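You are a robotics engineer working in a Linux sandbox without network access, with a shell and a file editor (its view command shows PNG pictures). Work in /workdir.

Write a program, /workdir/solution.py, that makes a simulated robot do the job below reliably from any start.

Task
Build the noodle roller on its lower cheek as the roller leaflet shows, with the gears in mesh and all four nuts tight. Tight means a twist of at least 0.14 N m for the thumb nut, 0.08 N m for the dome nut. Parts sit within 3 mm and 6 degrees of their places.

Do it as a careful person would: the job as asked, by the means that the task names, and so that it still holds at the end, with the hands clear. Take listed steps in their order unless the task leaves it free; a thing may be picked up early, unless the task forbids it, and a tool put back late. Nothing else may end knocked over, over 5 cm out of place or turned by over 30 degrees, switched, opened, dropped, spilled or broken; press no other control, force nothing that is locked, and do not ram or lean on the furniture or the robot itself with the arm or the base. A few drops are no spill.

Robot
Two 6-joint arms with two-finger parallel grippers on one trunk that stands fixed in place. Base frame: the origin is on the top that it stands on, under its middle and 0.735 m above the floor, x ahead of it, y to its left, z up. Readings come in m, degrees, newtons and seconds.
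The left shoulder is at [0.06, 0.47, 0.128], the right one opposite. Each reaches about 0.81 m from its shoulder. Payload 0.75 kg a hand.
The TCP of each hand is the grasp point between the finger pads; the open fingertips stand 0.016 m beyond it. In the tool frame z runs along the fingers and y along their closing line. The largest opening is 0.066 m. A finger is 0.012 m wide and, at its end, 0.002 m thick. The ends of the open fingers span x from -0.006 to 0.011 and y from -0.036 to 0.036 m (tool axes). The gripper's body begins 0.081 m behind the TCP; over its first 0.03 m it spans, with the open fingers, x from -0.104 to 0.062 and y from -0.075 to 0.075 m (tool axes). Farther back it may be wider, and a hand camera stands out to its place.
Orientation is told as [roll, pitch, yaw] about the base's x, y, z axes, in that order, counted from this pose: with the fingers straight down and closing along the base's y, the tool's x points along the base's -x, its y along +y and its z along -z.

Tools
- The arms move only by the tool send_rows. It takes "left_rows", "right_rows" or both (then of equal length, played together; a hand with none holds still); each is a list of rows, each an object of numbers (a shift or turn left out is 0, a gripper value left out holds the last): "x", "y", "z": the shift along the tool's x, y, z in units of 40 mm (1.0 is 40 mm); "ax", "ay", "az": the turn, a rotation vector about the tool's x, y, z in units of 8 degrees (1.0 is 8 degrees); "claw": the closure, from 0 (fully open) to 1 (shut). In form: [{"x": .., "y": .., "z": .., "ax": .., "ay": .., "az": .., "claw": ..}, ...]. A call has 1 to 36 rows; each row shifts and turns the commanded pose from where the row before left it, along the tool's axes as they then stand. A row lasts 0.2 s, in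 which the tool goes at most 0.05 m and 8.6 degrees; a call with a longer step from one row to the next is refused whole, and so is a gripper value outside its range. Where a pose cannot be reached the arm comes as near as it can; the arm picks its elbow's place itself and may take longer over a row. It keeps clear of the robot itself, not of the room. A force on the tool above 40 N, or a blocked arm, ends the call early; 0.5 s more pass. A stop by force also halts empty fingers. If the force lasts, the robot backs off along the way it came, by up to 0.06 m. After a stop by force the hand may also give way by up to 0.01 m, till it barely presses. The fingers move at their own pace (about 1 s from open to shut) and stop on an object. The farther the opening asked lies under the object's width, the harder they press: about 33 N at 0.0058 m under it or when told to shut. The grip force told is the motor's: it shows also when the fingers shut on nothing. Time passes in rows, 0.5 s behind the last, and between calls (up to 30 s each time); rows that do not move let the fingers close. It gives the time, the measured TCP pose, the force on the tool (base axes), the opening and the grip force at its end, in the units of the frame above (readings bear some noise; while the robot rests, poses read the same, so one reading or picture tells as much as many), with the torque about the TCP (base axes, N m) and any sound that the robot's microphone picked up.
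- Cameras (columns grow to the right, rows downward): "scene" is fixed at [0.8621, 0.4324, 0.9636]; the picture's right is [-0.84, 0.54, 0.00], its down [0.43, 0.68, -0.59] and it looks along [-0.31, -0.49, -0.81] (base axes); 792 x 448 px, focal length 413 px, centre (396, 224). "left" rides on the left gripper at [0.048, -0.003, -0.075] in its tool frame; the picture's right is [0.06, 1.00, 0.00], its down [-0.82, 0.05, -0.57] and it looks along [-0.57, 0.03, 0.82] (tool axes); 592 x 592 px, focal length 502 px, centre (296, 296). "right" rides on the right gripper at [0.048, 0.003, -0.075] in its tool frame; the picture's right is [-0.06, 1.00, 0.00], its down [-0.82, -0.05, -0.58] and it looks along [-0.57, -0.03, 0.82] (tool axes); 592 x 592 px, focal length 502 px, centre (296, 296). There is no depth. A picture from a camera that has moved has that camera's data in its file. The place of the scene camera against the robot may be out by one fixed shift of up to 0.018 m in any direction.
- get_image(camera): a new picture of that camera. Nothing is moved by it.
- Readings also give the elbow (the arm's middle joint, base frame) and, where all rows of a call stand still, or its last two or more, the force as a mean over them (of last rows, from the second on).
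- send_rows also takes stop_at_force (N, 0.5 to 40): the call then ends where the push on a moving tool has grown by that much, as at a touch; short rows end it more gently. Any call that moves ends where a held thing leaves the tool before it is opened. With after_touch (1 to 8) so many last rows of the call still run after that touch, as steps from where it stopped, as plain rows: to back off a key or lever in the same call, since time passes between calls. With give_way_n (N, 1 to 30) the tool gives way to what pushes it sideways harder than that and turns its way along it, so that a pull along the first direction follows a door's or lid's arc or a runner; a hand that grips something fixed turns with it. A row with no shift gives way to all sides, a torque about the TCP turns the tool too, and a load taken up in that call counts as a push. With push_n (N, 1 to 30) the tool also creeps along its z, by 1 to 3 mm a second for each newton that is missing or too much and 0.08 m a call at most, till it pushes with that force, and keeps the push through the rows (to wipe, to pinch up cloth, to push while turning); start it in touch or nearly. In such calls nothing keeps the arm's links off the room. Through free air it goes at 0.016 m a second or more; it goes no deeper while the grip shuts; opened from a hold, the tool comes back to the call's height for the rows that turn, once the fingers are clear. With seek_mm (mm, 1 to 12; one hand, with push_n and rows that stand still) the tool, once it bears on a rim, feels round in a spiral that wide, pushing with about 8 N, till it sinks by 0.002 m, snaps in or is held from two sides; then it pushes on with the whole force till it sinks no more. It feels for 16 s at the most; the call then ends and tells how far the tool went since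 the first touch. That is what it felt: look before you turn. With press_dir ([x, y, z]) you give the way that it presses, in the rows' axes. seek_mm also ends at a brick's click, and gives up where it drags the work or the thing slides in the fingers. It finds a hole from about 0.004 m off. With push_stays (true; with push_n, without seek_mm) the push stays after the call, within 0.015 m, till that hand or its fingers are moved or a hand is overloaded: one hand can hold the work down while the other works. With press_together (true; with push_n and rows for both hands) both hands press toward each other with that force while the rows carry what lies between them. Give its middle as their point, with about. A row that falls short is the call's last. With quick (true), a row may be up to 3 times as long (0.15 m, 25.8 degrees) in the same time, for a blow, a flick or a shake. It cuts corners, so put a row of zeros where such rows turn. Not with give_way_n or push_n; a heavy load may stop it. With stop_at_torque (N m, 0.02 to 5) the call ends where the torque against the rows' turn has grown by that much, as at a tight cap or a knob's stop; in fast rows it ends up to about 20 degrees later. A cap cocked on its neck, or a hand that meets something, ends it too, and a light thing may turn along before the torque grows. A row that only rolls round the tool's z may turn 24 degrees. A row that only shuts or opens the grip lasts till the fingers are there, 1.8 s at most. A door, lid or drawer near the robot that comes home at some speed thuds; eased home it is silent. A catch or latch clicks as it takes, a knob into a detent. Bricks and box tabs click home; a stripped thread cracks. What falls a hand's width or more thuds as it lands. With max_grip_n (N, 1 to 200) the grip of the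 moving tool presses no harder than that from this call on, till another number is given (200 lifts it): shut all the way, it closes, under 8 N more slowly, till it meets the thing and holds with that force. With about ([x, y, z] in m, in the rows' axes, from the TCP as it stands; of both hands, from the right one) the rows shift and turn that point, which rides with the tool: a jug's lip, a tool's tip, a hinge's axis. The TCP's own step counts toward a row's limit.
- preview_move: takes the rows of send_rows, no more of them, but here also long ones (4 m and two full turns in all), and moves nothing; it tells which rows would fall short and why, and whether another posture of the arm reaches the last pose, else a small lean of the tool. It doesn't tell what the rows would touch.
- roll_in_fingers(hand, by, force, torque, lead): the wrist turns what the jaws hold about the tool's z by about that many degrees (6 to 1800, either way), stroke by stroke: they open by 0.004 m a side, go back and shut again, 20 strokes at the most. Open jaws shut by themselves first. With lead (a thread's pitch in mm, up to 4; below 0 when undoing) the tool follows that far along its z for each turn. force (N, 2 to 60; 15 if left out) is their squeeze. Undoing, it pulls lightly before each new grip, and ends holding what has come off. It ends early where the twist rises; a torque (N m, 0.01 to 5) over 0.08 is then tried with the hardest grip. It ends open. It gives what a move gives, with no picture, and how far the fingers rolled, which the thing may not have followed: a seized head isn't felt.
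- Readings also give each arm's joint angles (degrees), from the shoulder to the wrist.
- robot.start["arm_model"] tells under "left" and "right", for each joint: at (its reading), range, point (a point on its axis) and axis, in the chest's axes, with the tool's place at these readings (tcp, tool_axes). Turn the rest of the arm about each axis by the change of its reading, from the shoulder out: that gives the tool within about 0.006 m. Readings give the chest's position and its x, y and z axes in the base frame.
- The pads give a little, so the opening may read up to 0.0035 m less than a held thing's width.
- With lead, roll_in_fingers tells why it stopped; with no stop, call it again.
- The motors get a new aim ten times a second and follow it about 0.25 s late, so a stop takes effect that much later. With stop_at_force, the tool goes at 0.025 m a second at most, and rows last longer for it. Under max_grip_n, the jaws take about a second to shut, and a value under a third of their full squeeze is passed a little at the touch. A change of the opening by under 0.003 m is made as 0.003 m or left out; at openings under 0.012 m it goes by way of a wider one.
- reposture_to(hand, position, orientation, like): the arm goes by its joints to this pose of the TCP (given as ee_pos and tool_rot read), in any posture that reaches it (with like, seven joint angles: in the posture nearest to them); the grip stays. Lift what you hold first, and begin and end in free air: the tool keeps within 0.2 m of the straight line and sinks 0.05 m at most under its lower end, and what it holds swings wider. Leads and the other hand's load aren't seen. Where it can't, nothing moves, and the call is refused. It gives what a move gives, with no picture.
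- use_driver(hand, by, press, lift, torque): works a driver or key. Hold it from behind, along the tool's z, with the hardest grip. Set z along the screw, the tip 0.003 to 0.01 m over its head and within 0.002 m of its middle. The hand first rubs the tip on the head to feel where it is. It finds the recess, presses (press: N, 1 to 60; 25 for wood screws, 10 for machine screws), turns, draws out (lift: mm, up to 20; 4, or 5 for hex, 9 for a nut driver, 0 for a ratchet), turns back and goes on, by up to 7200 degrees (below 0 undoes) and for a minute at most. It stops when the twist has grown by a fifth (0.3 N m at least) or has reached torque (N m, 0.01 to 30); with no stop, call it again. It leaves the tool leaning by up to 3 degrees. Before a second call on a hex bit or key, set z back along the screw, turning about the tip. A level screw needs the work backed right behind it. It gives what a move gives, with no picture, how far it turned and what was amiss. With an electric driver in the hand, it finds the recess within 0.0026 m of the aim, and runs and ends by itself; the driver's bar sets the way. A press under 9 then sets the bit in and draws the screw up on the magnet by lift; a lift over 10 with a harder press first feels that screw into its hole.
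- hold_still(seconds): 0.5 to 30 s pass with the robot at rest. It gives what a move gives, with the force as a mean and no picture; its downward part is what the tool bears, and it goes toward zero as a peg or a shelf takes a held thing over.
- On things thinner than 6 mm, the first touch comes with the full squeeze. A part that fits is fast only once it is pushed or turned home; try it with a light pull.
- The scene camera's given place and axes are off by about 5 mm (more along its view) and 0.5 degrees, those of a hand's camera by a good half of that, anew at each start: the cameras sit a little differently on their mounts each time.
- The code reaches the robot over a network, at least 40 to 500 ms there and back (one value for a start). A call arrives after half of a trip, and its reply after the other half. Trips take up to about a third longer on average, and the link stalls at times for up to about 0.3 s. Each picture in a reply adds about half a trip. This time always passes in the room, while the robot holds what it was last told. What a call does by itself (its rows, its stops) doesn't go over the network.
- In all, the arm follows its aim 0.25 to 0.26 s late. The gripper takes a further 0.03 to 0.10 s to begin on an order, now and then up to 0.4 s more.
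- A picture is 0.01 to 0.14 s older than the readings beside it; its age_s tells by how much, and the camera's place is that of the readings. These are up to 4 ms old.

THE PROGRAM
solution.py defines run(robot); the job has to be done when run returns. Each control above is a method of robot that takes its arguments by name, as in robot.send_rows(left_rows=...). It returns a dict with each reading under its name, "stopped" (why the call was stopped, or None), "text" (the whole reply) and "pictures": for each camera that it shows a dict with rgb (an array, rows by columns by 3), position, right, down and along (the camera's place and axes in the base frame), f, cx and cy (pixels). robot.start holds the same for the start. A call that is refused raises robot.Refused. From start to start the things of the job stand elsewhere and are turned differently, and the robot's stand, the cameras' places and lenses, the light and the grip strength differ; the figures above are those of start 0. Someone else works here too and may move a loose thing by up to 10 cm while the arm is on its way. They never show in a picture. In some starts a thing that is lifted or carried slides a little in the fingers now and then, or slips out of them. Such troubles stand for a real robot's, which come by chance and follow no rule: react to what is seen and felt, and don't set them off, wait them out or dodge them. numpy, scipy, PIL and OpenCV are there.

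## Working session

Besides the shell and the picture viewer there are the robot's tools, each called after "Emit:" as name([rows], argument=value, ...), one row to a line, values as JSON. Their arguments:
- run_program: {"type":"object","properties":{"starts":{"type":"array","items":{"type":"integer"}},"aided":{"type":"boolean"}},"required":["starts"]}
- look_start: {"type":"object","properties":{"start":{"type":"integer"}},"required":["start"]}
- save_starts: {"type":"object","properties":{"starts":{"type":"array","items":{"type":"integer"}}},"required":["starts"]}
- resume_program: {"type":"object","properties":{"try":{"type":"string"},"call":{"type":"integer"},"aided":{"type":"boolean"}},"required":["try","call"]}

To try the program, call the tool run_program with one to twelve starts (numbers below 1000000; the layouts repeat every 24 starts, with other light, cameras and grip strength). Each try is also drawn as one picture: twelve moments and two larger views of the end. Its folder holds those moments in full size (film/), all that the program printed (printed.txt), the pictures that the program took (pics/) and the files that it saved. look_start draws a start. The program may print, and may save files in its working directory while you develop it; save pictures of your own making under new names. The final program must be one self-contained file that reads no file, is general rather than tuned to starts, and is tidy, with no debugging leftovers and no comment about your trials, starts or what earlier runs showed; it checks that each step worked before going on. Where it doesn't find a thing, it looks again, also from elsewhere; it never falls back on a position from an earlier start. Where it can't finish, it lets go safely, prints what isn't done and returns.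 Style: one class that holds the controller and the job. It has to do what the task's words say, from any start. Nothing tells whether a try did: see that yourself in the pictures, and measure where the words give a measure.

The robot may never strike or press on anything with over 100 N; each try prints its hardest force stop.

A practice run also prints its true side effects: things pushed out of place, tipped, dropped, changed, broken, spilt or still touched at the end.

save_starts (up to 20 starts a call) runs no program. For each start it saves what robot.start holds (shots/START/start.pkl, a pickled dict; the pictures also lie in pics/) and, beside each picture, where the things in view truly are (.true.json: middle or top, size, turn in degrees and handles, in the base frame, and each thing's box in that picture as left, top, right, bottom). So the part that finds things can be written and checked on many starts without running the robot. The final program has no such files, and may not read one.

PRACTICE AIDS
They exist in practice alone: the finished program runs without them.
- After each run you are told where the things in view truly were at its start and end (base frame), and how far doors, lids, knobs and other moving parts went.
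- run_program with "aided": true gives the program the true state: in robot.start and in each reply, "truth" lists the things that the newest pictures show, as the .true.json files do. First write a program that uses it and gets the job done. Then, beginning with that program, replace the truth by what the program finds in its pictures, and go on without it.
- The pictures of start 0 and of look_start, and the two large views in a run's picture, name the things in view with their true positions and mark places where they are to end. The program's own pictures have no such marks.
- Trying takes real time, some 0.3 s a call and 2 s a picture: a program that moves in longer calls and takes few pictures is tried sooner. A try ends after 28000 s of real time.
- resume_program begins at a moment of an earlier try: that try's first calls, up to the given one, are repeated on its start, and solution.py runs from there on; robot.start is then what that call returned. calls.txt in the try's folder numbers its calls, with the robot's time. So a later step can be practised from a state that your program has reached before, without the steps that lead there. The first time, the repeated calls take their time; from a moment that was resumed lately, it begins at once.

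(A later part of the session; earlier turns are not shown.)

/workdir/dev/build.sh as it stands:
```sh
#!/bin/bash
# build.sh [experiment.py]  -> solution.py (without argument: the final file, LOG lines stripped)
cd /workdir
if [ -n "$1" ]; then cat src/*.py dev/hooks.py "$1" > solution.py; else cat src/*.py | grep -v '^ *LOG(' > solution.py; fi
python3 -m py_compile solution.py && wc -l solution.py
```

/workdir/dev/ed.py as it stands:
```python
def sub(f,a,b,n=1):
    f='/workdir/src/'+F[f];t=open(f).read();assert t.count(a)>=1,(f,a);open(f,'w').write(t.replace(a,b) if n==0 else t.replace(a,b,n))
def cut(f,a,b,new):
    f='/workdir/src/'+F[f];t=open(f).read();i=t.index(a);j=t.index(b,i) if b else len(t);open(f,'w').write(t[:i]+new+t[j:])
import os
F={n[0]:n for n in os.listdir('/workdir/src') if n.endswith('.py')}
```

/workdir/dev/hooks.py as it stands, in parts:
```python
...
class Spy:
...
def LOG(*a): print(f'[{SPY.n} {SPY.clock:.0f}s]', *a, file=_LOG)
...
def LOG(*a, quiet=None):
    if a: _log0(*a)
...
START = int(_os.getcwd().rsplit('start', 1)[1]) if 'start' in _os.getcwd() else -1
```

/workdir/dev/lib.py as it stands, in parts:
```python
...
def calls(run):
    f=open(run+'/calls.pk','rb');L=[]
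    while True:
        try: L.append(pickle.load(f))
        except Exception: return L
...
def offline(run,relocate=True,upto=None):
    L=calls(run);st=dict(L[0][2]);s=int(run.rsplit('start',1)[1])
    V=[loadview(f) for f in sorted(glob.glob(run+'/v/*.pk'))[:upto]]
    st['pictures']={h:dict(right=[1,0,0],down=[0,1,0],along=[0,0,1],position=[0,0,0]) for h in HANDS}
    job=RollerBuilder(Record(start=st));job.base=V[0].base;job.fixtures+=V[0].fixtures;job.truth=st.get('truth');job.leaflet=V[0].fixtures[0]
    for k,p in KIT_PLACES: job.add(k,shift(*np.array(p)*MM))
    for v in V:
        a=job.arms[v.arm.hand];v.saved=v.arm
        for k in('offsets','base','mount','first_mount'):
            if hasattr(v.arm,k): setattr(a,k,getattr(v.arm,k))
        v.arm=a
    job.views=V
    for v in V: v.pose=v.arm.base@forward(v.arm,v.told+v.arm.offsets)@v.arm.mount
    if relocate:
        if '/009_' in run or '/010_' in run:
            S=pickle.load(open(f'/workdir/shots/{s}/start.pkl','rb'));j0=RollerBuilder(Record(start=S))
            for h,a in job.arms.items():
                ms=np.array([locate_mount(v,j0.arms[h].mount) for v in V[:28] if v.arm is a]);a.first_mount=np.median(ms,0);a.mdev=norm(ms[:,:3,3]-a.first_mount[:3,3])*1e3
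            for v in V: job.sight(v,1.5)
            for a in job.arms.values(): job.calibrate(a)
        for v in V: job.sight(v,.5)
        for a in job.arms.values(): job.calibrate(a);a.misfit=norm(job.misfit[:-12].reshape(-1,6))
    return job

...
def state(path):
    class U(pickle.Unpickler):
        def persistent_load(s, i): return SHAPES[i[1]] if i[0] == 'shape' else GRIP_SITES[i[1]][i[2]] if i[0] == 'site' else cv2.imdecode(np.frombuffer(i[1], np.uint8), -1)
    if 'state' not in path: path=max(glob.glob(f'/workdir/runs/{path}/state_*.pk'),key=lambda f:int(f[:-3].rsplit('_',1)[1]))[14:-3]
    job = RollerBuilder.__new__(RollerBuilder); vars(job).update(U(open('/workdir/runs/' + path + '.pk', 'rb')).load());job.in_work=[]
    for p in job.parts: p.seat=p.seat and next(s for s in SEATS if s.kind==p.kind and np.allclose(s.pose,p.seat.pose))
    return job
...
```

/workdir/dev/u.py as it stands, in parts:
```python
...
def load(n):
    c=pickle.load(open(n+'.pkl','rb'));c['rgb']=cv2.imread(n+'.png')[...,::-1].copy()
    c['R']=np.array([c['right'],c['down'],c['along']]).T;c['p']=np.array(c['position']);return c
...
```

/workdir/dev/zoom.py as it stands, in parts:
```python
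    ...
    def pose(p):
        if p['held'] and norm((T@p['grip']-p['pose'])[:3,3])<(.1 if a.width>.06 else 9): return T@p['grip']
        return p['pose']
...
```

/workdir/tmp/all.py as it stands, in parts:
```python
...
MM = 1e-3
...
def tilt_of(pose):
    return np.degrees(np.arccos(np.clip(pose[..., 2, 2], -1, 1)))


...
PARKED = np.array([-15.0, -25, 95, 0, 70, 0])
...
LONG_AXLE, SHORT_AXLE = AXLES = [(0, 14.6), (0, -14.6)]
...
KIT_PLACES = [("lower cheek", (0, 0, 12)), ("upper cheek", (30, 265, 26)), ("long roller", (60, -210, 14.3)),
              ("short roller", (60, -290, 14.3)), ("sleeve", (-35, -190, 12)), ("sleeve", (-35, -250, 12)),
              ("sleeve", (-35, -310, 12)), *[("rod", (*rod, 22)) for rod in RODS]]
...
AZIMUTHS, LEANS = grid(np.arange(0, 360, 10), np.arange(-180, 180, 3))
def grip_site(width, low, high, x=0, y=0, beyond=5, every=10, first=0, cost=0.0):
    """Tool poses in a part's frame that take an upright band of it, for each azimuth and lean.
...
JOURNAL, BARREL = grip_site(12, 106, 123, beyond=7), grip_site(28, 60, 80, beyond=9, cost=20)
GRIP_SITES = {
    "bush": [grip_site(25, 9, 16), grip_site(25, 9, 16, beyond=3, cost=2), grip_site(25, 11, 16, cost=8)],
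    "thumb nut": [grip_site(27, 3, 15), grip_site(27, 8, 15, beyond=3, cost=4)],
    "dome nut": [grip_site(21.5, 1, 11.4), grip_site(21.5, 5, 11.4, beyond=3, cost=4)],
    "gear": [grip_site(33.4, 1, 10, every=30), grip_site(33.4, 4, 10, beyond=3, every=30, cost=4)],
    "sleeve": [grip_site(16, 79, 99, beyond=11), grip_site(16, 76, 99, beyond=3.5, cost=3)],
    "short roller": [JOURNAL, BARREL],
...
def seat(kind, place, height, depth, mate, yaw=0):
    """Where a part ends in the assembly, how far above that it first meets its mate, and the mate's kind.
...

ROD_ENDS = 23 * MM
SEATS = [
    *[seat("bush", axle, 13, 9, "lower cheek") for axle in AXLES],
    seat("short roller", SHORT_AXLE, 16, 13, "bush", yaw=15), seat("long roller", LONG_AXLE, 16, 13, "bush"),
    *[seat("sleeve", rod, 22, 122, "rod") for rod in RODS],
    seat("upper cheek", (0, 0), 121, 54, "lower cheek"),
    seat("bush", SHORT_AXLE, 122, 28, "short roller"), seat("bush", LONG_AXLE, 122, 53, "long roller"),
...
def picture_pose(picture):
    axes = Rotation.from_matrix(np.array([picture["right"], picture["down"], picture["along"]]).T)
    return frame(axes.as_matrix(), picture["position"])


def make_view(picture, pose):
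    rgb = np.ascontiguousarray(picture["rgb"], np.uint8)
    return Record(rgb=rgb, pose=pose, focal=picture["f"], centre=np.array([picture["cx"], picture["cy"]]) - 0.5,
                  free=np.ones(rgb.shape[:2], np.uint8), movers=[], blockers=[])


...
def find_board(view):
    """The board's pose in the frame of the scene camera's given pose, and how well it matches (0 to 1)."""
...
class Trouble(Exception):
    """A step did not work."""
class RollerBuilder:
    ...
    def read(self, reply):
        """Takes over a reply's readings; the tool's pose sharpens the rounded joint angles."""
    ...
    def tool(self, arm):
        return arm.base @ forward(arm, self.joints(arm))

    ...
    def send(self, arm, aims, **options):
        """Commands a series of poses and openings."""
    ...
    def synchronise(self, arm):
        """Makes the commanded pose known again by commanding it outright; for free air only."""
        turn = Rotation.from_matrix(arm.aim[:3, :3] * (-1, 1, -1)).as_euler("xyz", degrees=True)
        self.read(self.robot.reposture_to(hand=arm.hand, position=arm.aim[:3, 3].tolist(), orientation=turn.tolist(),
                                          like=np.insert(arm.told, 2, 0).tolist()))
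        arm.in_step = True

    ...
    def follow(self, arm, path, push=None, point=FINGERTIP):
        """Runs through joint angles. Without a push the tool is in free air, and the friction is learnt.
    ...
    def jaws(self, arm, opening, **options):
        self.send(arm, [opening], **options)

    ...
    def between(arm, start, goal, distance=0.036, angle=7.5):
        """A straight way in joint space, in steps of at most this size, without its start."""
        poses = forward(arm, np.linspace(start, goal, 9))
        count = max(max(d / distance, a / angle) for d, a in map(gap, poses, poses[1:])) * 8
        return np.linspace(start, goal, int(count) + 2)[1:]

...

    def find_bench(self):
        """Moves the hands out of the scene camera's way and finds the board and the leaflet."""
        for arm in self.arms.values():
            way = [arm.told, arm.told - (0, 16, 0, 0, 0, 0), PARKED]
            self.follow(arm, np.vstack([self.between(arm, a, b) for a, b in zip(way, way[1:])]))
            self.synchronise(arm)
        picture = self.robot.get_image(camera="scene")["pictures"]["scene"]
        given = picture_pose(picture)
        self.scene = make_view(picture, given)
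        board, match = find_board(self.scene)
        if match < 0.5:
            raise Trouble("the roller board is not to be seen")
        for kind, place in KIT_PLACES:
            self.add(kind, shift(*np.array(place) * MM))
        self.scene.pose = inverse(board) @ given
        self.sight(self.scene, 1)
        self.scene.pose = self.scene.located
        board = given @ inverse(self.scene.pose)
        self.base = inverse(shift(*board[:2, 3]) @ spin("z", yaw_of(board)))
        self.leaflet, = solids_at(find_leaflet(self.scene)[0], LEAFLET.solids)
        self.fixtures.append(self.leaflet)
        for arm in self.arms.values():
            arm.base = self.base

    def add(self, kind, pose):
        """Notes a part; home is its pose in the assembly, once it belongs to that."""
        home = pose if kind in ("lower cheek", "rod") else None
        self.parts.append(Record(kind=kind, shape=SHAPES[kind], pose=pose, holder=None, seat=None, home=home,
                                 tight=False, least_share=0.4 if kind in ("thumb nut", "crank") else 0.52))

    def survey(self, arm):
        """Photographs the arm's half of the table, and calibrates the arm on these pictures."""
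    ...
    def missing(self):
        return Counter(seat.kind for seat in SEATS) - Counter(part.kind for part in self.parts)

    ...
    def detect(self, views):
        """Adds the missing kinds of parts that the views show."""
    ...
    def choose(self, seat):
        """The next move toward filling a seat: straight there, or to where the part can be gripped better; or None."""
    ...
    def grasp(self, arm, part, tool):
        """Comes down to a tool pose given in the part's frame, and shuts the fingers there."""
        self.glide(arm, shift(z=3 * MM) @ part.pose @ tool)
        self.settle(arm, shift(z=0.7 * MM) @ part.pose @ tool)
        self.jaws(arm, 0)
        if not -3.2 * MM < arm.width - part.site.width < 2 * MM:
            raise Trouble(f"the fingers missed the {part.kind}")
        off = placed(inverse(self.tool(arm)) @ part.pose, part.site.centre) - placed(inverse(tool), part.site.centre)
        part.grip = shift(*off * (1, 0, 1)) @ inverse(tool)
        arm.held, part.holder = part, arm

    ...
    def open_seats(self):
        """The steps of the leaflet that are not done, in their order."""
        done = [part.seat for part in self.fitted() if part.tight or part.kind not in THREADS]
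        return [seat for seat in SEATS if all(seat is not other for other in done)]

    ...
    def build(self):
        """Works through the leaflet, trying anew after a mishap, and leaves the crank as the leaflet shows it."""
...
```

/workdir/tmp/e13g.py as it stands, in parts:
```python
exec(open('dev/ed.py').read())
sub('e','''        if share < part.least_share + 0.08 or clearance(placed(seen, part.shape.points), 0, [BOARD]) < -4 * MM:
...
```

```bash
cd /workdir && cat > tmp/e.py <<'E'
exec(open('dev/ed.py').read())
sub('b','''    "gear": [grip_site(33.4, 1, 10, every=30), grip_site(33.4, 4, 10, beyond=3, every=30, cost=4)],
''','''    "gear": [grip_site(33.4, 1, 10, every=30), grip_site(33.4, 4, 10, beyond=6, cost=4 + OFF_TOOTH_COST),
             grip_site(33.4, 4, 10, beyond=4, cost=8 + OFF_TOOTH_COST)],
''')
sub('b','''GRIP_SITES = {
''','''OFF_TOOTH_COST = 6 * (AZIMUTHS % 30 > 0)
GRIP_SITES = {
''')
sub('b','''ROD_ENDS = 23 * MM
''','''ROD_ENDS = 23 * MM
HEAD_START = 3  # degrees by which the rollers are set back, since tightening the dome nut turns them on
''')
sub('b','''    seat("short roller", SHORT_AXLE, 16, 13, "bush", yaw=15), seat("long roller", LONG_AXLE, 16, 13, "bush"),
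''','''    seat("short roller", SHORT_AXLE, 16, 13, "bush", yaw=15 - HEAD_START),
    seat("long roller", LONG_AXLE, 16, 13, "bush", yaw=HEAD_START),
''')
sub('g','''        """Comes down to a tool pose given in the part's frame, and shuts the fingers there."""
''','''        """Comes down to a tool pose given in the part's frame, and shuts the fingers there.

        A gear is also held well enough by the teeth next to its widest ones.
        """
''')
sub('g','''        if not -3.2 * MM < arm.width - part.site.width < 2 * MM:''','''        if not (-7 if part.kind == "gear" else -3.2) * MM < arm.width - part.site.width < 2 * MM:''')
cut('d','''    def find_bench(self):''','''        for kind, place in KIT_PLACES:
            self.add(''','''    def look_for_board(self):
        """The scene camera's given pose and the board's; the hands are moved aside, further if it is not found."""
        for aside, rise in ((0, 16), (15, 0), (30, 0)):
            for arm in self.arms.values():
                way = [arm.told, arm.told - (0, rise, 0, 0, 0, 0), PARKED - (aside, 0, 0, 0, 0, 0)]
                self.follow(arm, np.vstack([self.between(arm, a, b) for a, b in zip(way, way[1:])]))
                self.synchronise(arm)
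            picture = self.robot.get_image(camera="scene")["pictures"]["scene"]
            self.scene = make_view(picture, picture_pose(picture))
            board, match = find_board(self.scene)
            if match > 0.5:
                return picture_pose(picture), board
        raise Trouble("the roller board is not to be seen")

    def find_bench(self):
        """Finds the board and the leaflet in the scene camera's picture."""
        given, board = self.look_for_board()
''')
E
python3 tmp/e.py && diff -r src src_027 | head -90; cat tmp/smoke.py | head -60
```

```text
diff -r src/b_shapes.py src_027/b_shapes.py
175d174
< OFF_TOOTH_COST = 6 * (AZIMUTHS % 30 > 0)
180,181c179
<     "gear": [grip_site(33.4, 1, 10, every=30), grip_site(33.4, 4, 10, beyond=6, cost=4 + OFF_TOOTH_COST),
<              grip_site(33.4, 4, 10, beyond=4, cost=8 + OFF_TOOTH_COST)],
---
>     "gear": [grip_site(33.4, 1, 10, every=30), grip_site(33.4, 4, 10, beyond=3, every=30, cost=4)],
215d212
< HEAD_START = 3  # degrees by which the rollers are set back, since tightening the dome nut turns them on
218,219c215
<     seat("short roller", SHORT_AXLE, 16, 13, "bush", yaw=15 - HEAD_START),
<     seat("long roller", LONG_AXLE, 16, 13, "bush", yaw=HEAD_START),
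---
>     seat("short roller", SHORT_AXLE, 16, 13, "bush", yaw=15), seat("long roller", LONG_AXLE, 16, 13, "bush"),
diff -r src/d_control.py src_027/d_control.py
385,398d384
<     def look_for_board(self):
<         """The scene camera's given pose and the board's; the hands are moved aside, further if it is not found."""
<         for aside, rise in ((0, 16), (15, 0), (30, 0)):
<             for arm in self.arms.values():
<                 way = [arm.told, arm.told - (0, rise, 0, 0, 0, 0), PARKED - (aside, 0, 0, 0, 0, 0)]
<                 self.follow(arm, np.vstack([self.between(arm, a, b) for a, b in zip(way, way[1:])]))
<                 self.synchronise(arm)
<             picture = self.robot.get_image(camera="scene")["pictures"]["scene"]
<             self.scene = make_view(picture, picture_pose(picture))
<             board, match = find_board(self.scene)
<             if match > 0.5:
<                 return picture_pose(picture), board
<         raise Trouble("the roller board is not to be seen")
< 
400,401c386,396
<         """Finds the board and the leaflet in the scene camera's picture."""
<         given, board = self.look_for_board()
---
>         """Moves the hands out of the scene camera's way and finds the board and the leaflet."""
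>         for arm in self.arms.values():
>             way = [arm.told, arm.told - (0, 16, 0, 0, 0, 0), PARKED]
>             self.follow(arm, np.vstack([self.between(arm, a, b) for a, b in zip(way, way[1:])]))
>             self.synchronise(arm)
>         picture = self.robot.get_image(camera="scene")["pictures"]["scene"]
>         given = picture_pose(picture)
>         self.scene = make_view(picture, given)
>         board, match = find_board(self.scene)
>         if match < 0.5:
>             raise Trouble("the roller board is not to be seen")
diff -r src/g_handling.py src_027/g_handling.py
51,54c51
<         """Comes down to a tool pose given in the part's frame, and shuts the fingers there.
< 
<         A gear is also held well enough by the teeth next to its widest ones.
<         """
---
>         """Comes down to a tool pose given in the part's frame, and shuts the fingers there."""
58c55
<         if not (-7 if part.kind == "gear" else -3.2) * MM < arm.width - part.site.width < 2 * MM:
---
>         if not -3.2 * MM < arm.width - part.site.width < 2 * MM:
# whole job offline with a fake arm and no vision
exec(open('/workdir/dev/fake.py').read())
MISHAPS=0;CHECK=lambda *a:0
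_L=LOG
LOG=lambda *a,**k:a and a[0] in os.environ.get('L','').split(',') and _L('  ',*a)
def upto(s):
    job=layout(s)
    for st in SEATS[:int(os.environ['DOME'])]:
        p=next((p for p in job.parts if p.kind==st.kind and p.home is None),None)
        if p is None: job.add(st.kind,st.pose);p=job.parts[-1]
        p.seat,p.turn,p.tight=st,np.eye(4),True;p.mate=min(job.fitted(st.mate), key=lambda mate: norm((mate.home - st.pose)[:3, 3]));p.pose=p.home=st.pose
    return job
for s in map(int,sys.argv[1:]):
    job=layout(s) if 'DOME' not in os.environ else upto(s);fake(job);t=time.time();job.robot.Refused=KeyError;job.reply=dict(job.reply)
    job.snapshot=lambda a:Record();job.refit=lambda p,pose,*a:(pose,.8);job.synchronise=lambda a:0
    def inspect(arm,p):
        if p.holder: p.pose=job.tool(arm)@p.grip
        else: p.pose=shift(z=(.005 if p.home is None else (p.home-p.seat.pose)[2,3])*(p.kind in THREADS))@job.seat_pose(p)
        for m in job.fitted(): m.pose=m.home
        return .8
    job.inspect=inspect
    job.wrist_torque=lambda a:.4 if 'tighten' in [f.name for f in traceback.extract_stack()] else .09
    def sb(turn): raise Trouble('search')
    job.search_bench=sb
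    try:
        job.build()
        job.withdraw();r=[bool(np.abs(job.joints(a)-PARKED)[:3].max()<6) for a in job.arms.values()]
    except Exception as e: r=([s.kind for s in job.open_seats()[:1]],repr(e),[f'{f.name}:{f.lineno}' for f in traceback.extract_tb(e.__traceback__)])
    print(s,r,'calls',job.n,'sim %.0fs cpu %.0fs'%(job.rows*.2,time.time()-t),flush=True)
```

```bash
cd /workdir && cat dev/replay.py | head -40; cat > tmp/q.py <<'E'
exec(open('/workdir/dev/lib.py').read())
for n in ('027_start94/state_956','027_start94/state_1407','027_start95/state_822','027_start100/state_742'):
    job=state(n);job.stances={};job.failures=[]
    for p in job.parts:
        if p.home is None: p.site=None
    t=time.time();p=job.choose(job.open_seats()[0])
    print(n,p and (p.cost,p.arm.hand,[s is p.site for s in GRIP_SITES['gear']],(180 - tilt_of(p.tool)) * np.sign(p.tool[2, 0]),p.goal is not None),time.time()-t)
E
OMP_NUM_THREADS=1 python3 tmp/q.py; ls lay
```

```text
# replay.py RUN from_state upto : runs the present code on logged replies and pictures (synchronised at the pictures)
exec(open('/workdir/dev/lib.py').read())
run,n0,upto=sys.argv[1],int(sys.argv[2]),int(sys.argv[3])
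job=at(run,n0);L=job.L;pos=[n0]
class End(BaseException): pass
def LOG(*a,quiet=None):
    if a and a[0] in os.environ.get('L','TROUBLE,seated').split(','): print(pos[0],*a,flush=True)
def last(): return next(c[2] for c in L[pos[0]::-1] if c[0]!='get_image')
def isjaw(k): return all('x' not in r for h in HANDS for r in k.get(h+'_rows',[]))
def _move(**k):
    if pos[0]>=upto: raise End
    if isjaw(k):
        n=pos[0]+1
        while L[n][0]!='get_image' and not isjaw(L[n][1]): n+=1
        if L[n][0]!='get_image': pos[0]=n
    elif L[pos[0]+1][0]!='get_image' and not isjaw(L[pos[0]+1][1]): pos[0]+=1
    return last()
def _shot(arm):
    while L[pos[0]+1][0]!='get_image': pos[0]+=1
    pos[0]+=1;job.read(last());v=loadview(f'/workdir/runs/{run}/v/{pos[0]:04d}');v.arm=job.arms[v.arm.hand];return v
job.robot=Record(send_rows=_move,reposture_to=lambda **k:last());job.snapshot=_shot
t=time.time()
try: job.build();print('built')
except End: print('end')
print(pos,time.time()-t)
0.pk
1.pk
10.pk
11.pk
12.pk
13.pk
14.pk
15.pk
16.pk
17.pk
18.pk
19.pk
2.pk
20.pk
21.pk
22.pk
23.pk
3.pk
4.pk
5.pk
6.pk
7.pk
8.pk
9.pkTraceback (most recent call last):
  File "/workdir/tmp/q.py", line 3, in <module>
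    job=state(n);job.stances={};job.failures=[]
  File "<string>", line 92, in state
StopIteration
```

```bash
cd /workdir && sed -i 's/np.allclose(s.pose,p.seat.pose)/np.allclose(s.pose[:3,3],p.seat.pose[:3,3])/' dev/lib.py && grep -n allclose dev/hooks.py; sed -i -E 's/np.allclose\(s.pose, ?p.seat.pose\)/np.allclose(s.pose[:3,3],p.seat.pose[:3,3])/' dev/hooks.py; OMP_NUM_THREADS=1 python3 tmp/q.py
```

```text
63:    for p in job.parts: p.seat = p.seat and next(s for s in SEATS if s.kind == p.kind and np.allclose(s.pose, p.seat.pose))
027_start94/state_956 (np.float64(42.547755801706344), 'left', [False, True, False], np.float64(-75.0), True) 2.1651508808135986
027_start94/state_1407 (np.float64(69.17270484819248), 'left', [False, True, False], np.float64(-75.0), True) 2.1124300956726074
027_start95/state_822 (np.float64(30.474032834698207), 'right', [True, False, False], np.float64(-77.99999999999997), True) 1.7984721660614014
027_start100/state_742 (np.float64(9.18329846060992), 'left', [True, False, False], np.float64(-63.0), False) 0.31003260612487793
```

```bash
cd /workdir && cat > tmp/fb.py <<'E'
exec(open('/workdir/dev/lib.py').read())
L=calls('/workdir/runs/027_start92');print([c[0] for c in L[:8]])
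S=pickle.load(open('/workdir/shots/20/start.pkl','rb'))
class R:
    start=S;n=0;shots=0
    def send_rows(s,**k): s.n+=1;print('rows',{h:len(v) for h,v in k.items()});return L[min(s.n,4)][2]
    def reposture_to(s,**k): s.n+=1;print('rep',k['hand'],np.round(k['position'],3));return L[min(s.n,4)][2]
    def get_image(s,camera):
        s.shots+=1;p=dict(S['pictures']['scene'])
        if s.shots<3: p['rgb']=np.random.randint(90,110,p['rgb'].shape).astype(np.uint8)
        return {'pictures':{'scene':p}}
job=RollerBuilder(R());job.find_bench();print(job.base,job.leaflet.pose[:3,3]);print(state('027_start92').base)
E
(OMP_NUM_THREADS=1 timeout 500 python3 tmp/fb.py 2>&1 | tail -32) & (OMP_NUM_THREADS=1 L=TROUBLE timeout 550 python3 tmp/smoke.py 22 23 4 2>&1 | tail -8); wait
```

```text
['start', 'send_rows', 'reposture_to', 'send_rows', 'reposture_to', 'get_image', 'send_rows', 'send_rows']
rows {'left_rows': 13}
rep left [0.38 0.56 0.38]
rows {'right_rows': 20}
rep right [ 0.38 -0.56  0.38]
rows {'left_rows': 4}
rep left [0.35 0.64 0.38]
rows {'right_rows': 4}
rep right [ 0.35 -0.64  0.38]
rows {'left_rows': 7}
rep left [0.3  0.71 0.38]
rows {'right_rows': 7}
rep right [ 0.3  -0.71  0.38]
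[[ 1.   -0.03  0.   -0.43]
 [ 0.03  1.    0.   -0.05]
 [ 0.    0.    1.    0.  ]
 [ 0.    0.    0.    1.  ]] [-0.19 -0.06  0.13]
[[ 1.   -0.02  0.   -0.44]
 [ 0.02  1.    0.   -0.04]
 [ 0.    0.    1.    0.  ]
 [ 0.    0.    0.    1.  ]]
22 [True, True] calls 592 sim 1379s cpu 105s
23 [True, True] calls 593 sim 1394s cpu 173s
4 [True, True] calls 580 sim 1357s cpu 96s
```

```bash
cd /workdir && python3 - <<'E'
import glob,re
for f in sorted(glob.glob('runs/02[23467]_*/log.txt')):
    last=None;out=[]
    for l in open(f):
        m=re.match(r'\[(\d+) \d+s\] (.*)',l)
        if not m: continue
        t=m[2]
        if t.startswith('pick '): last=re.match(r'pick (.*?) (left|right)',t)[1]
        if t.startswith('screw'): last='screw'
        if t.startswith('TROUBLE'):
            k='drop' if 'left the tool' in t else 'moved' if 'where it was' in t else 'miss' if 'missed' in t else t[8:38]
            out.append(f'{last}:{k}')
        if t=='DONE': out.append('DONE')
    o=[x for i,x in enumerate(out) if not i or x!=out[i-1]]
    if o!=['DONE'] and o: print(f[5:-8],int(f[14:-8])%24,'; '.join(o)[:220])
E
```

```text
022_start0 0 upper cheek:the upper cheek does not go ho; screw:drop; thumb nut:the thumb nut does not go home; thumb nut:no thumb nut is found within r
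022_start10 10 long roller:the long roller is not seen in; long roller:no long roller is found within
022_start13 13 screw:drop; crank:the crank is not seen in the f; screw:drop; DONE
022_start2 2 screw:drop; screw:the thumb nut does not come ti; screw:drop; screw:the left arm reported: out of 
022_start22 22 screw:drop; screw:the thumb nut is not seen on i
022_start4 4 bush:drop; screw:drop; screw:the thumb nut is not seen on i
022_start6 6 bush:no bush is found within reach
022_start8 8 screw:drop; crank:the crank does not go home; crank:no crank is found within reach
023_start25 1 bush:miss; short roller:drop; short roller:no short roller is found withi
023_start29 5 bush:the right arm reported: leant 
023_start31 7 gear:moved; screw:the left arm reported: out of ; screw:the dome nut is not seen on it; DONE
023_start33 9 gear:moved; screw:the dome nut is not seen on it; screw:the left arm reported: leant o; screw:the dome nut is not seen on it
023_start35 11 gear:moved; DONE; screw:the left arm reported: out of 
023_start38 14 thumb nut:moved; dome nut:moved; DONE
023_start39 15 upper cheek:the left hand has come down on; thumb nut:moved; crank:the crank has shifted too far ; DONE
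023_start40 16 thumb nut:moved; DONE
023_start41 17 bush:the right arm reported: leant ; DONE
023_start42 18 thumb nut:the left arm cannot go there; screw:the dome nut is not seen on it; DONE
024_start43 19 bush:moved; DONE
024_start45 21 thumb nut:the left arm cannot go there; gear:moved
024_start46 22 long roller:the long roller has shifted to; upper cheek:drop; upper cheek:no upper cheek is found within
024_start47 23 gear:miss; dome nut:the dome nut does not enter; DONE
024_start48 0 crank:the left arm reported: stopped; crank:miss; crank:the left arm reported: stopped
024_start50 2 screw:the dome nut does not come tig; DONE
024_start52 4 bush:the right hand has come down o; gear:moved; DONE
024_start54 6 dome nut:the dome nut is not seen in th; dome nut:drop; DONE
024_start56 8 gear:moved; dome nut:miss; dome nut:no dome nut is found within re
024_start58 10 thumb nut:moved; gear:the gear does not go home; crank:the crank does not go home; crank:the right arm finds no free wa; crank:the crank does not go home; DONE
024_start61 13 thumb nut:moved; DONE
026_start75 3 upper cheek:drop; DONE
026_start77 5 bush:moved; DONE
026_start79 7 gear:moved; DONE
026_start84 12 screw:the right hand has come down o; DONE
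026_start86 14 bush:drop; screw:the left arm reported: stopped; DONE
026_start87 15 screw:the dome nut is not seen on it; screw:the dome nut does not come tig; screw:the dome nut is not seen on it; screw:the dome nut does not come tig; screw:there is no room to turn the d; screw:the dome nut is not seen
026_start88 16 short roller:the short roller does not ente; DONE
026_start89 17 short roller:drop; short roller:moved; DONE
027_start100 4 gear:moved; DONE
027_start104 8 gear:drop
027_start91 19 bush:drop; DONE
027_start94 22 gear:miss; gear:no gear is found within reach
027_start95 23 bush:moved; gear:miss
```

```bash
cd /workdir && sed -n 1,40p dev/hooks.py | cut -c1-200; cat > exp/drop.py <<'E'
CAP = 36
DROP = {110: ('sleeve', .15), 111: ('sleeve', .35), 112: ('sleeve', .55), 113: ('sleeve', .75), 114: ('sleeve', .3), 115: ('short roller', .5)}
class Finished(BaseException): pass
def run(robot):
    try:
        job = RollerBuilder(Spy(robot)); job.find_bench()
        for arm in job.arms.values(): job.survey(arm)
        job.detect(job.views); LOG(job.missing())
        kind, share = DROP[START]
        wanted = [SEATS[4 + START % 3]] if kind == 'sleeve' else SEATS[:3]
        all_open, follow, dropped = job.open_seats, job.follow, []
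        def open_seats():
            seats = [s for s in all_open() if any(s is w for w in wanted)]
            if not seats: raise Finished
            return seats
        def dropping(arm, path, *a, **k):
            if arm.held and arm.held.kind == kind and not dropped and _tb.extract_stack()[-2].name == 'travel':
                dropped.append(1); follow(arm, path[:max(1, int(len(path) * share))])
                LOG('LET GO', job.tool(arm)[:3, 3] * 1e3); job.jaws(arm, arm.width + 0.02); job.send(arm, [arm.aim] * 3)
                raise Trouble('let go')
            return follow(arm, path, *a, **k)
        job.open_seats, job.follow = open_seats, dropping
        global CHECK
        check = CHECK
        def CHECK(job, name):
            own = {k: vars(job).pop(k) for k in ('open_seats', 'follow')}; check(job, name); vars(job).update(own)
        job.build()
    except Finished: LOG('DONE')
    except (Exception, Capped): LOG(_tb.format_exc())
    CHECK(job, 'end')
E
dev/build.sh exp/drop.py
```

```text
# ======== DEV HOOKS ========
import pickle as _pk, time as _time, traceback as _tb, os as _os
np.set_printoptions(linewidth=220, suppress=True, precision=2)
cv2.setNumThreads(1)
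_LOG = open('log.txt', 'w', buffering=1)
CAP = 1e9; _T0 = _time.time()
import sys as _sys, contextlib as _cl
class Capped(BaseException): pass
def WHY(): return _sys.exc_info()[1] if isinstance(_sys.exc_info()[1], Trouble) else 'Error ' + _tb.format_exc()
@_cl.contextmanager
def suppress(*k):
    try: yield
    except k: LOG('TROUBLE suppressed', WHY())
class Spy:
    def __init__(s, robot, n=0):
        s.r, s.start, s.Refused, s.n, s.f, s.clock, s.truth = robot, robot.start, robot.Refused, n, open('calls.pk', 'wb'), 0, robot.start.get('truth')
        global SPY; SPY = s
        _pk.dump(('start', {}, {a: b for a, b in robot.start.items() if a != 'pictures'}), s.f)
    def __getattr__(s, name):
        def call(**k):
            if _time.time() - _T0 > CAP * 60 and not s.__dict__.get('capped'): s.capped = 1; raise Capped('cap')
            o = getattr(s.r, name)(**k); o['wall'] = _time.time() - _T0; s.n += 1; s.clock = o.get('clock', s.clock)
            if 'truth' in o and name == 'get_image': s.truth = o['truth']
            _pk.dump((name, k, {a: b for a, b in o.items() if a != 'pictures'}), s.f); s.f.flush()
            odd = [l for l in o['text'].split('\n') if not l.startswith(('stops so far', 'hardest press', 'clock', 'left_', 'right_', 'chest', 'left joints', 'right joints'))]
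            if name != 'get_image' and (odd or o['stopped']): LOG('  !!', name, odd or o['stopped'])
            return o
        return call
def LOG(*a): print(f'[{SPY.n} {SPY.clock:.0f}s]', *a, file=_LOG)
def _keep(view, name, **more):
    cv2.imwrite(name + '.jpg', view.rgb[..., ::-1], [cv2.IMWRITE_JPEG_QUALITY, 97, cv2.IMWRITE_JPEG_SAMPLING_FACTOR, cv2.IMWRITE_JPEG_SAMPLING_FACTOR_444])
    view.name = _os.path.abspath(name)
    _pk.dump({**{k: v for k, v in vars(view).items() if k not in ('rgb', 'free')}, 'free': cv2.imencode('.png', view.free)[1], 'truth': SPY.truth, **more}, open(name + '.pk', 'wb'))
_snapshot = RollerBuilder.snapshot
def _snap(self, arm):
    view = _snapshot(self, arm)
    _os.makedirs('v', exist_ok=True)
    light = Record(**{**vars(view), 'arm': Record(**{**vars(arm), 'held': None, 'sightings': None})})
2648 solution.py
```

```bash
cd /workdir && sed -n 41,80p dev/hooks.py | cut -c1-220
```

```text
    _keep(light, f'v/{SPY.n:04d}', parts=[{k: v for k, v in vars(p).items() if k not in ('shape', 'holder', 'seat', 'mate', 'site')} | {'held': bool(p.holder)} for p in self.parts], fixtures=self.fixtures[len(FIXTURES):]
    view.name = light.name
    return view
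RollerBuilder.snapshot = _snap

def CHECK(job, name):
    r = job.robot; job.robot = None; job.stances = {}; V = job.views, job.scene
    if name != 'surveyed': job.views, job.scene = [], None
    job.reply = {a: b for a, b in job.reply.items() if a != 'pictures'}
    class P(_pk.Pickler):
        def persistent_id(s, o):
            for k, sh in SHAPES.items():
                if o is sh: return ('shape', k)
            if isinstance(o, Record) and hasattr(o, 'blindness'): return ('site', *next((k, i) for k, l in GRIP_SITES.items() for i, s in enumerate(l) if s is o))
            if isinstance(o, np.ndarray) and o.dtype == np.uint8 and o.size > 1e5:
                return ('img', cv2.imencode('.jpg' if o.ndim == 3 else '.png', o, [cv2.IMWRITE_JPEG_QUALITY, 97, cv2.IMWRITE_JPEG_SAMPLING_FACTOR, cv2.IMWRITE_JPEG_SAMPLING_FACTOR_444] if o.ndim == 3 else [])[1].tobytes(
    with open(f'state_{SPY.n}.pk', 'wb') as f: P(f).dump(vars(job))
    job.robot = r; job.views, job.scene = V; LOG('CHECK', name)
def RESUME(robot, path):
    class U(_pk.Unpickler):
        def persistent_load(s, i): return SHAPES[i[1]] if i[0] == 'shape' else GRIP_SITES[i[1]][i[2]] if i[0] == 'site' else cv2.imdecode(np.frombuffer(i[1], np.uint8), -1)
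    job = RollerBuilder.__new__(RollerBuilder); vars(job).update(U(open('/workdir/runs/' + path + '.pk', 'rb')).load())
    for p in job.parts: p.seat = p.seat and next(s for s in SEATS if s.kind == p.kind and np.allclose(s.pose[:3,3],p.seat.pose[:3,3]))
    job.robot = Spy(robot, int(path.rsplit('_', 1)[1])); old = [a.told for a in job.arms.values()]
    if 'left_ee_pos' in robot.start: job.read(robot.start)
    LOG('resumed', np.array([a.told for a in job.arms.values()]) - old)
    return job
_log0 = LOG
def LOG(*a, quiet=None):
    if a: _log0(*a)
def DIFF(pivot, a, b): return untwist(inverse(pivot) @ a @ inverse(b) @ pivot) * np.repeat([57.3, 1e3], 3)
START = int(_os.getcwd().rsplit('start', 1)[1]) if 'start' in _os.getcwd() else -1
```

Emit:
run_program(starts=[110,111,112,113,114,115], aided=true)

```text
start 110: the program ran to its end; ended at 232 s after 146 calls; force stops 0; side effects: none; picture: runs/028_start110/film.png
truly, at the start (base frame, m): bush middle [0.626, -0.154, 0.02], turned -146.0 degrees; bush middle [0.353, 0.037, 0.02], turned 26.0 degrees; bush middle [0.608, 0.154, 0.02], turned -41.0 degrees; upper cheek middle [0.435, 0.342, 0.031], turned 97.0 degrees; bush middle [0.585, -0.251, 0.02], turned 154.0 degrees; spacer sleeve middle [0.394, -0.122, 0.062], turned 97.0 degrees; short roller middle [0.5, -0.21, 0.081], turned 97.0 degrees; spacer sleeve middle [0.408, -0.241, 0.062], turned 97.0 degrees; gear middle [0.336, 0.142, 0.017], turned -91.0 degrees; long roller middle [0.49, -0.13, 0.094], turned 97.0 degrees; gear middle [0.549, 0.172, 0.017], turned -43.0 degrees; spacer sleeve middle [0.401, -0.181, 0.062], turned 97.0 degrees; crank middle [0.55, 0.101, 0.031], turned 98.0 degrees; thumb nut middle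 [0.408, 0.223, 0.02], turned 3.0 degrees; thumb nut middle [0.493, 0.503, 0.008], turned -77.0 degrees; thumb nut middle [0.605, 0.323, 0.02], turned -77.0 degrees
truly, at the end (base frame, m): bush middle [0.626, -0.154, 0.02], turned -146.0 degrees; bush middle [0.353, 0.037, 0.02], turned 26.0 degrees; bush middle [0.608, 0.154, 0.02], turned -41.0 degrees; upper cheek middle [0.435, 0.342, 0.031], turned 97.0 degrees; bush middle [0.585, -0.251, 0.02], turned 154.0 degrees; spacer sleeve middle [0.394, -0.122, 0.062], turned 97.0 degrees; short roller middle [0.5, -0.21, 0.081], turned 97.0 degrees; spacer sleeve middle [0.415, 0.007, 0.072], turned 149.0 degrees; gear middle [0.336, 0.142, 0.017], turned -91.0 degrees; long roller middle [0.49, -0.13, 0.094], turned 97.0 degrees; gear middle [0.549, 0.172, 0.017], turned -43.0 degrees; spacer sleeve middle [0.456, -0.183, 0.031], turned 138.0 degrees; crank middle [0.55, 0.101, 0.031], turned 98.0 degrees; thumb nut middle [0.408, 0.223, 0.02], turned 3.0 degrees; thumb nut middle [0.493, 0.503, 0.008], turned -77.0 degrees; thumb nut middle [0.605, 0.323, 0.02], turned -77.0 degrees

start 111: the program ran to its end; ended at 219 s after 144 calls; force stops 0; side effects: none; picture: runs/028_start111/film.png
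truly, at the start (base frame, m): bush middle [0.717, -0.208, 0.008], turned 142.0 degrees; bush middle [0.639, -0.319, 0.02], turned 140.0 degrees; bush middle [0.585, -0.011, 0.02], turned -100.0 degrees; upper cheek middle [0.469, 0.214, 0.031], turned 92.0 degrees; bush middle [0.654, -0.124, 0.02], turned 149.0 degrees; spacer sleeve middle [0.389, -0.244, 0.062], turned 92.0 degrees; short roller middle [0.487, -0.341, 0.081], turned 92.0 degrees; spacer sleeve middle [0.393, -0.364, 0.062], turned 92.0 degrees; gear middle [0.545, 0.086, 0.017], turned -167.0 degrees; long roller middle [0.484, -0.261, 0.094], turned 92.0 degrees; gear middle [0.431, 0.08, 0.017], turned 73.0 degrees; spacer sleeve middle [0.391, -0.304, 0.062], turned 92.0 degrees; crank middle [0.326, 0.195, 0.025], turned 158.0 degrees; thumb nut middle [0.375, 0.061, 0.02], turned 120.0 degrees; thumb nut middle [0.625, 0.039, 0.02], turned -9.0 degrees; thumb nut middle [0.648, 0.207, 0.02], turned 44.0 degrees
truly, at the end (base frame, m): bush middle [0.717, -0.208, 0.008], turned 142.0 degrees; bush middle [0.639, -0.319, 0.02], turned 140.0 degrees; bush middle [0.585, -0.011, 0.02], turned -100.0 degrees; upper cheek middle [0.469, 0.214, 0.031], turned 92.0 degrees; bush middle [0.654, -0.124, 0.02], turned 149.0 degrees; spacer sleeve middle [0.475, -0.052, 0.072], turned 140.0 degrees; short roller middle [0.487, -0.341, 0.081], turned 92.0 degrees; spacer sleeve middle [0.393, -0.364, 0.062], turned 92.0 degrees; gear middle [0.545, 0.086, 0.017], turned -167.0 degrees; long roller middle [0.484, -0.261, 0.094], turned 92.0 degrees; gear middle [0.431, 0.08, 0.017], turned 73.0 degrees; spacer sleeve middle [0.391, -0.304, 0.062], turned 92.0 degrees; crank middle [0.326, 0.195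, 0.025], turned 158.0 degrees; thumb nut middle [0.625, 0.039, 0.02], turned -9.0 degrees; thumb nut middle [0.648, 0.207, 0.02], turned 44.0 degrees; dome nut middle [0.485, 0.323, 0.021], turned -26.0 degrees

start 112: the program ran to its end; ended at 253 s after 150 calls; force stops 0; side effects: none; picture: runs/028_start112/film.png
truly, at the start (base frame, m): bush middle [0.674, -0.01, 0.02], turned 50.0 degrees; bush middle [0.612, 0.055, 0.02], turned -155.0 degrees; bush middle [0.653, -0.16, 0.02], turned -96.0 degrees; upper cheek middle [0.487, 0.283, 0.031], turned 92.0 degrees; bush middle [0.638, -0.098, 0.02], turned 64.0 degrees; spacer sleeve middle [0.404, -0.175, 0.062], turned 92.0 degrees; short roller middle [0.502, -0.272, 0.081], turned 92.0 degrees; spacer sleeve middle [0.408, -0.295, 0.062], turned 92.0 degrees; gear middle [0.385, 0.269, 0.017], turned 95.0 degrees; long roller middle [0.5, -0.192, 0.094], turned 92.0 degrees; gear middle [0.568, 0.357, 0.017], turned -60.0 degrees; spacer sleeve middle [0.406, -0.235, 0.062], turned 92.0 degrees; crank middle [0.369, 0.396, 0.025], turned 70.0 degrees; thumb nut middle [0.63, 0.34, 0.02], turned -5.0 degrees; thumb nut middle [0.663, 0.176, 0.02], turned -81.0 degrees; thumb nut middle [0.403, 0.323, 0.02], turned 12.0 degrees
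truly, at the end (base frame, m): bush middle [0.674, -0.01, 0.02], turned 50.0 degrees; bush middle [0.612, 0.055, 0.02], turned -155.0 degrees; bush middle [0.653, -0.16, 0.02], turned -96.0 degrees; upper cheek middle [0.487, 0.283, 0.031], turned 92.0 degrees; bush middle [0.638, -0.098, 0.02], turned 64.0 degrees; spacer sleeve middle [0.404, -0.175, 0.062], turned 92.0 degrees; short roller middle [0.502, -0.272, 0.081], turned 92.0 degrees; spacer sleeve middle [0.433, 0.081, 0.072], turned 173.0 degrees; gear middle [0.385, 0.269, 0.017], turned 95.0 degrees; long roller middle [0.5, -0.192, 0.094], turned 92.0 degrees; gear middle [0.568, 0.357, 0.017], turned -60.0 degrees; spacer sleeve middle [0.37, -0.073, 0.02], turned 62.0 degrees; crank middle [0.369, 0.396, 0.025], turned 69.0 degrees; thumb nut middle [0.63, 0.34, 0.02], turned -5.0 degrees; thumb nut middle [0.663, 0.176, 0.02], turned -81.0 degrees; thumb nut middle [0.403, 0.323, 0.02], turned 12.0 degrees

start 113: the program ran to its end; ended at 385 s after 214 calls; force stops 0; side effects: none; picture: runs/028_start113/film.png
truly, at the start (base frame, m): bush middle [0.358, -0.309, 0.02], turned 51.0 degrees; bush middle [0.559, 0.005, 0.02], turned -164.0 degrees; bush middle [0.429, -0.206, 0.02], turned 177.0 degrees; upper cheek middle [0.473, 0.314, 0.031], turned 91.0 degrees; bush middle [0.606, -0.302, 0.02], turned -113.0 degrees; spacer sleeve middle [0.384, -0.143, 0.062], turned 91.0 degrees; short roller middle [0.481, -0.241, 0.081], turned 91.0 degrees; spacer sleeve middle [0.386, -0.263, 0.062], turned 91.0 degrees; gear middle [0.534, 0.225, 0.017], turned 162.0 degrees; long roller middle [0.48, -0.161, 0.094], turned 91.0 degrees; gear middle [0.638,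 0.39, 0.017], turned -17.0 degrees; spacer sleeve middle [0.385, -0.203, 0.062], turned 91.0 degrees; crank middle [0.344, 0.085, 0.031], turned -93.0 degrees; thumb nut middle [0.399, 0.166, 0.02], turned 2.0 degrees; thumb nut middle [0.353, 0.251, 0.02], turned 174.0 degrees; thumb nut middle [0.473, 0.18, 0.02], turned -108.0 degrees
truly, at the end (base frame, m): bush middle [0.358, -0.309, 0.02], turned 51.0 degrees; bush middle [0.559, 0.005, 0.02], turned -164.0 degrees; bush middle [0.429, -0.206, 0.02], turned 177.0 degrees; upper cheek middle [0.473, 0.314, 0.031], turned 91.0 degrees; bush middle [0.606, -0.302, 0.02], turned -113.0 degrees; spacer sleeve middle [0.418, -0.016, 0.171], turned 137.0 degrees; short roller middle [0.481, -0.241, 0.081], turned 91.0 degrees; spacer sleeve middle [0.417, -0.016, 0.072], turned 101.0 degrees; gear middle [0.534, 0.225, 0.017], turned 162.0 degrees; long roller middle [0.48, -0.161, 0.094], turned 91.0 degrees; gear middle [0.638, 0.39, 0.017], turned -17.0 degrees; spacer sleeve middle [0.422, -0.031, 0.072], turned 93.0 degrees; crank middle [0.344, 0.085, 0.031], turned -93.0 degrees; thumb nut middle [0.399, 0.166, 0.02], turned 2.0 degrees; thumb nut middle [0.353, 0.251, 0.02], turned 174.0 degrees; thumb nut middle [0.473, 0.18, 0.02], turned -108.0 degrees

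start 114: the program ran to its end; ended at 283 s after 147 calls; force stops 0; side effects: none; picture: runs/028_start114/film.png
truly, at the start (base frame, m): bush middle [0.592, -0.424, 0.02], turned 14.0 degrees; bush middle [0.654, -0.125, 0.02], turned 41.0 degrees; bush middle [0.657, -0.202, 0.02], turned -153.0 degrees; upper cheek middle [0.483, 0.202, 0.031], turned 90.0 degrees; bush middle [0.54, -0.069, 0.02], turned -108.0 degrees; spacer sleeve middle [0.386, -0.253, 0.062], turned 90.0 degrees; short roller middle [0.48, -0.353, 0.081], turned 90.0 degrees; spacer sleeve middle [0.385, -0.373, 0.062], turned 90.0 degrees; gear middle [0.554, -0.139, 0.017], turned -25.0 degrees; long roller middle [0.481, -0.273, 0.094], turned 90.0 degrees; gear middle [0.634, -0.049, 0.017], turned -119.0 degrees; spacer sleeve middle [0.385, -0.313, 0.062], turned 90.0 degrees; crank middle [0.62, 0.074, 0.031], turned -35.0 degrees; thumb nut middle [0.65, 0.019, 0.02], turned -171.0 degrees; thumb nut middle [0.466, 0.332, 0.013], turned 1.0 degrees; thumb nut middle [0.361, 0.236, 0.02], turned -93.0 degrees
truly, at the end (base frame, m): bush middle [0.592, -0.424, 0.02], turned 14.0 degrees; bush middle [0.654, -0.125, 0.02], turned 41.0 degrees; bush middle [0.657, -0.202, 0.02], turned -153.0 degrees; upper cheek middle [0.483, 0.202, 0.031], turned 90.0 degrees; bush middle [0.54, -0.069, 0.02], turned -108.0 degrees; spacer sleeve middle [0.386, -0.253, 0.062], turned 90.0 degrees; short roller middle [0.48, -0.353, 0.081], turned 90.0 degrees; spacer sleeve middle [0.385, -0.373, 0.062], turned 90.0 degrees; gear middle [0.554, -0.139, 0.017], turned -25.0 degrees; long roller middle [0.481, -0.273, 0.094], turned 90.0 degrees; gear middle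 [0.634, -0.049, 0.017], turned -119.0 degrees; spacer sleeve middle [0.479, -0.064, 0.072], turned 115.0 degrees; crank middle [0.62, 0.074, 0.031], turned -35.0 degrees; thumb nut middle [0.65, 0.019, 0.02], turned -171.0 degrees; thumb nut middle [0.466, 0.332, 0.013], turned 1.0 degrees; thumb nut middle [0.361, 0.236, 0.02], turned -93.0 degrees

start 115: the program ran to its end; ended at 360 s after 197 calls; force stops 0; side effects: none; picture: runs/028_start115/film.png
truly, at the start (base frame, m): bush middle [0.412, -0.323, 0.02], turned 162.0 degrees; bush middle [0.629, -0.38, 0.02], turned -43.0 degrees; bush middle [0.697, -0.235, 0.008], turned -91.0 degrees; upper cheek middle [0.476, 0.227, 0.031], turned 88.0 degrees; bush middle [0.561, -0.342, 0.02], turned 17.0 degrees; spacer sleeve middle [0.368, -0.226, 0.062], turned 88.0 degrees; short roller middle [0.46, -0.328, 0.081], turned 88.0 degrees; spacer sleeve middle [0.364, -0.346, 0.062], turned 88.0 degrees; gear middle [0.554, 0.006, 0.017], turned -41.0 degrees; long roller middle [0.462, -0.248, 0.094], turned 88.0 degrees; gear middle [0.66, 0.059, 0.017], turned -81.0 degrees; spacer sleeve middle [0.366, -0.286, 0.062], turned 88.0 degrees; crank middle [0.686, 0.313, 0.015], turned -72.0 degrees; thumb nut middle [0.611, -0.02, 0.02], turned -47.0 degrees; thumb nut middle [0.61, 0.147, 0.02], turned 35.0 degrees; thumb nut middle [0.398, 0.086, 0.02], turned 10.0 degrees
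truly, at the end (base frame, m): bush middle [0.412, -0.323, 0.02], turned 162.0 degrees; bush middle [0.408, -0.022, 0.021], turned 1.0 degrees; bush middle [0.697, -0.235, 0.008], turned -91.0 degrees; upper cheek middle [0.476, 0.227, 0.031], turned 88.0 degrees; bush middle [0.408, -0.052, 0.021], turned 77.0 degrees; spacer sleeve middle [0.368, -0.226, 0.062], turned 88.0 degrees; short roller middle [0.408, -0.052, 0.082], turned -170.0 degrees; spacer sleeve middle [0.364, -0.346, 0.062], turned 88.0 degrees; gear middle [0.554, 0.006, 0.017], turned -41.0 degrees; long roller middle [0.462, -0.248, 0.094], turned 88.0 degrees; gear middle [0.66, 0.059, 0.017], turned -81.0 degrees; spacer sleeve middle [0.366, -0.286, 0.062], turned 88.0 degrees; crank middle [0.686, 0.313, 0.015], turned -72.0 degrees; thumb nut middle [0.611, -0.02, 0.02], turned -47.0 degrees; thumb nut middle [0.61, 0.147, 0.02], turned 35.0 degrees; thumb nut middle [0.398, 0.086, 0.02], turned 10.0 degrees
```

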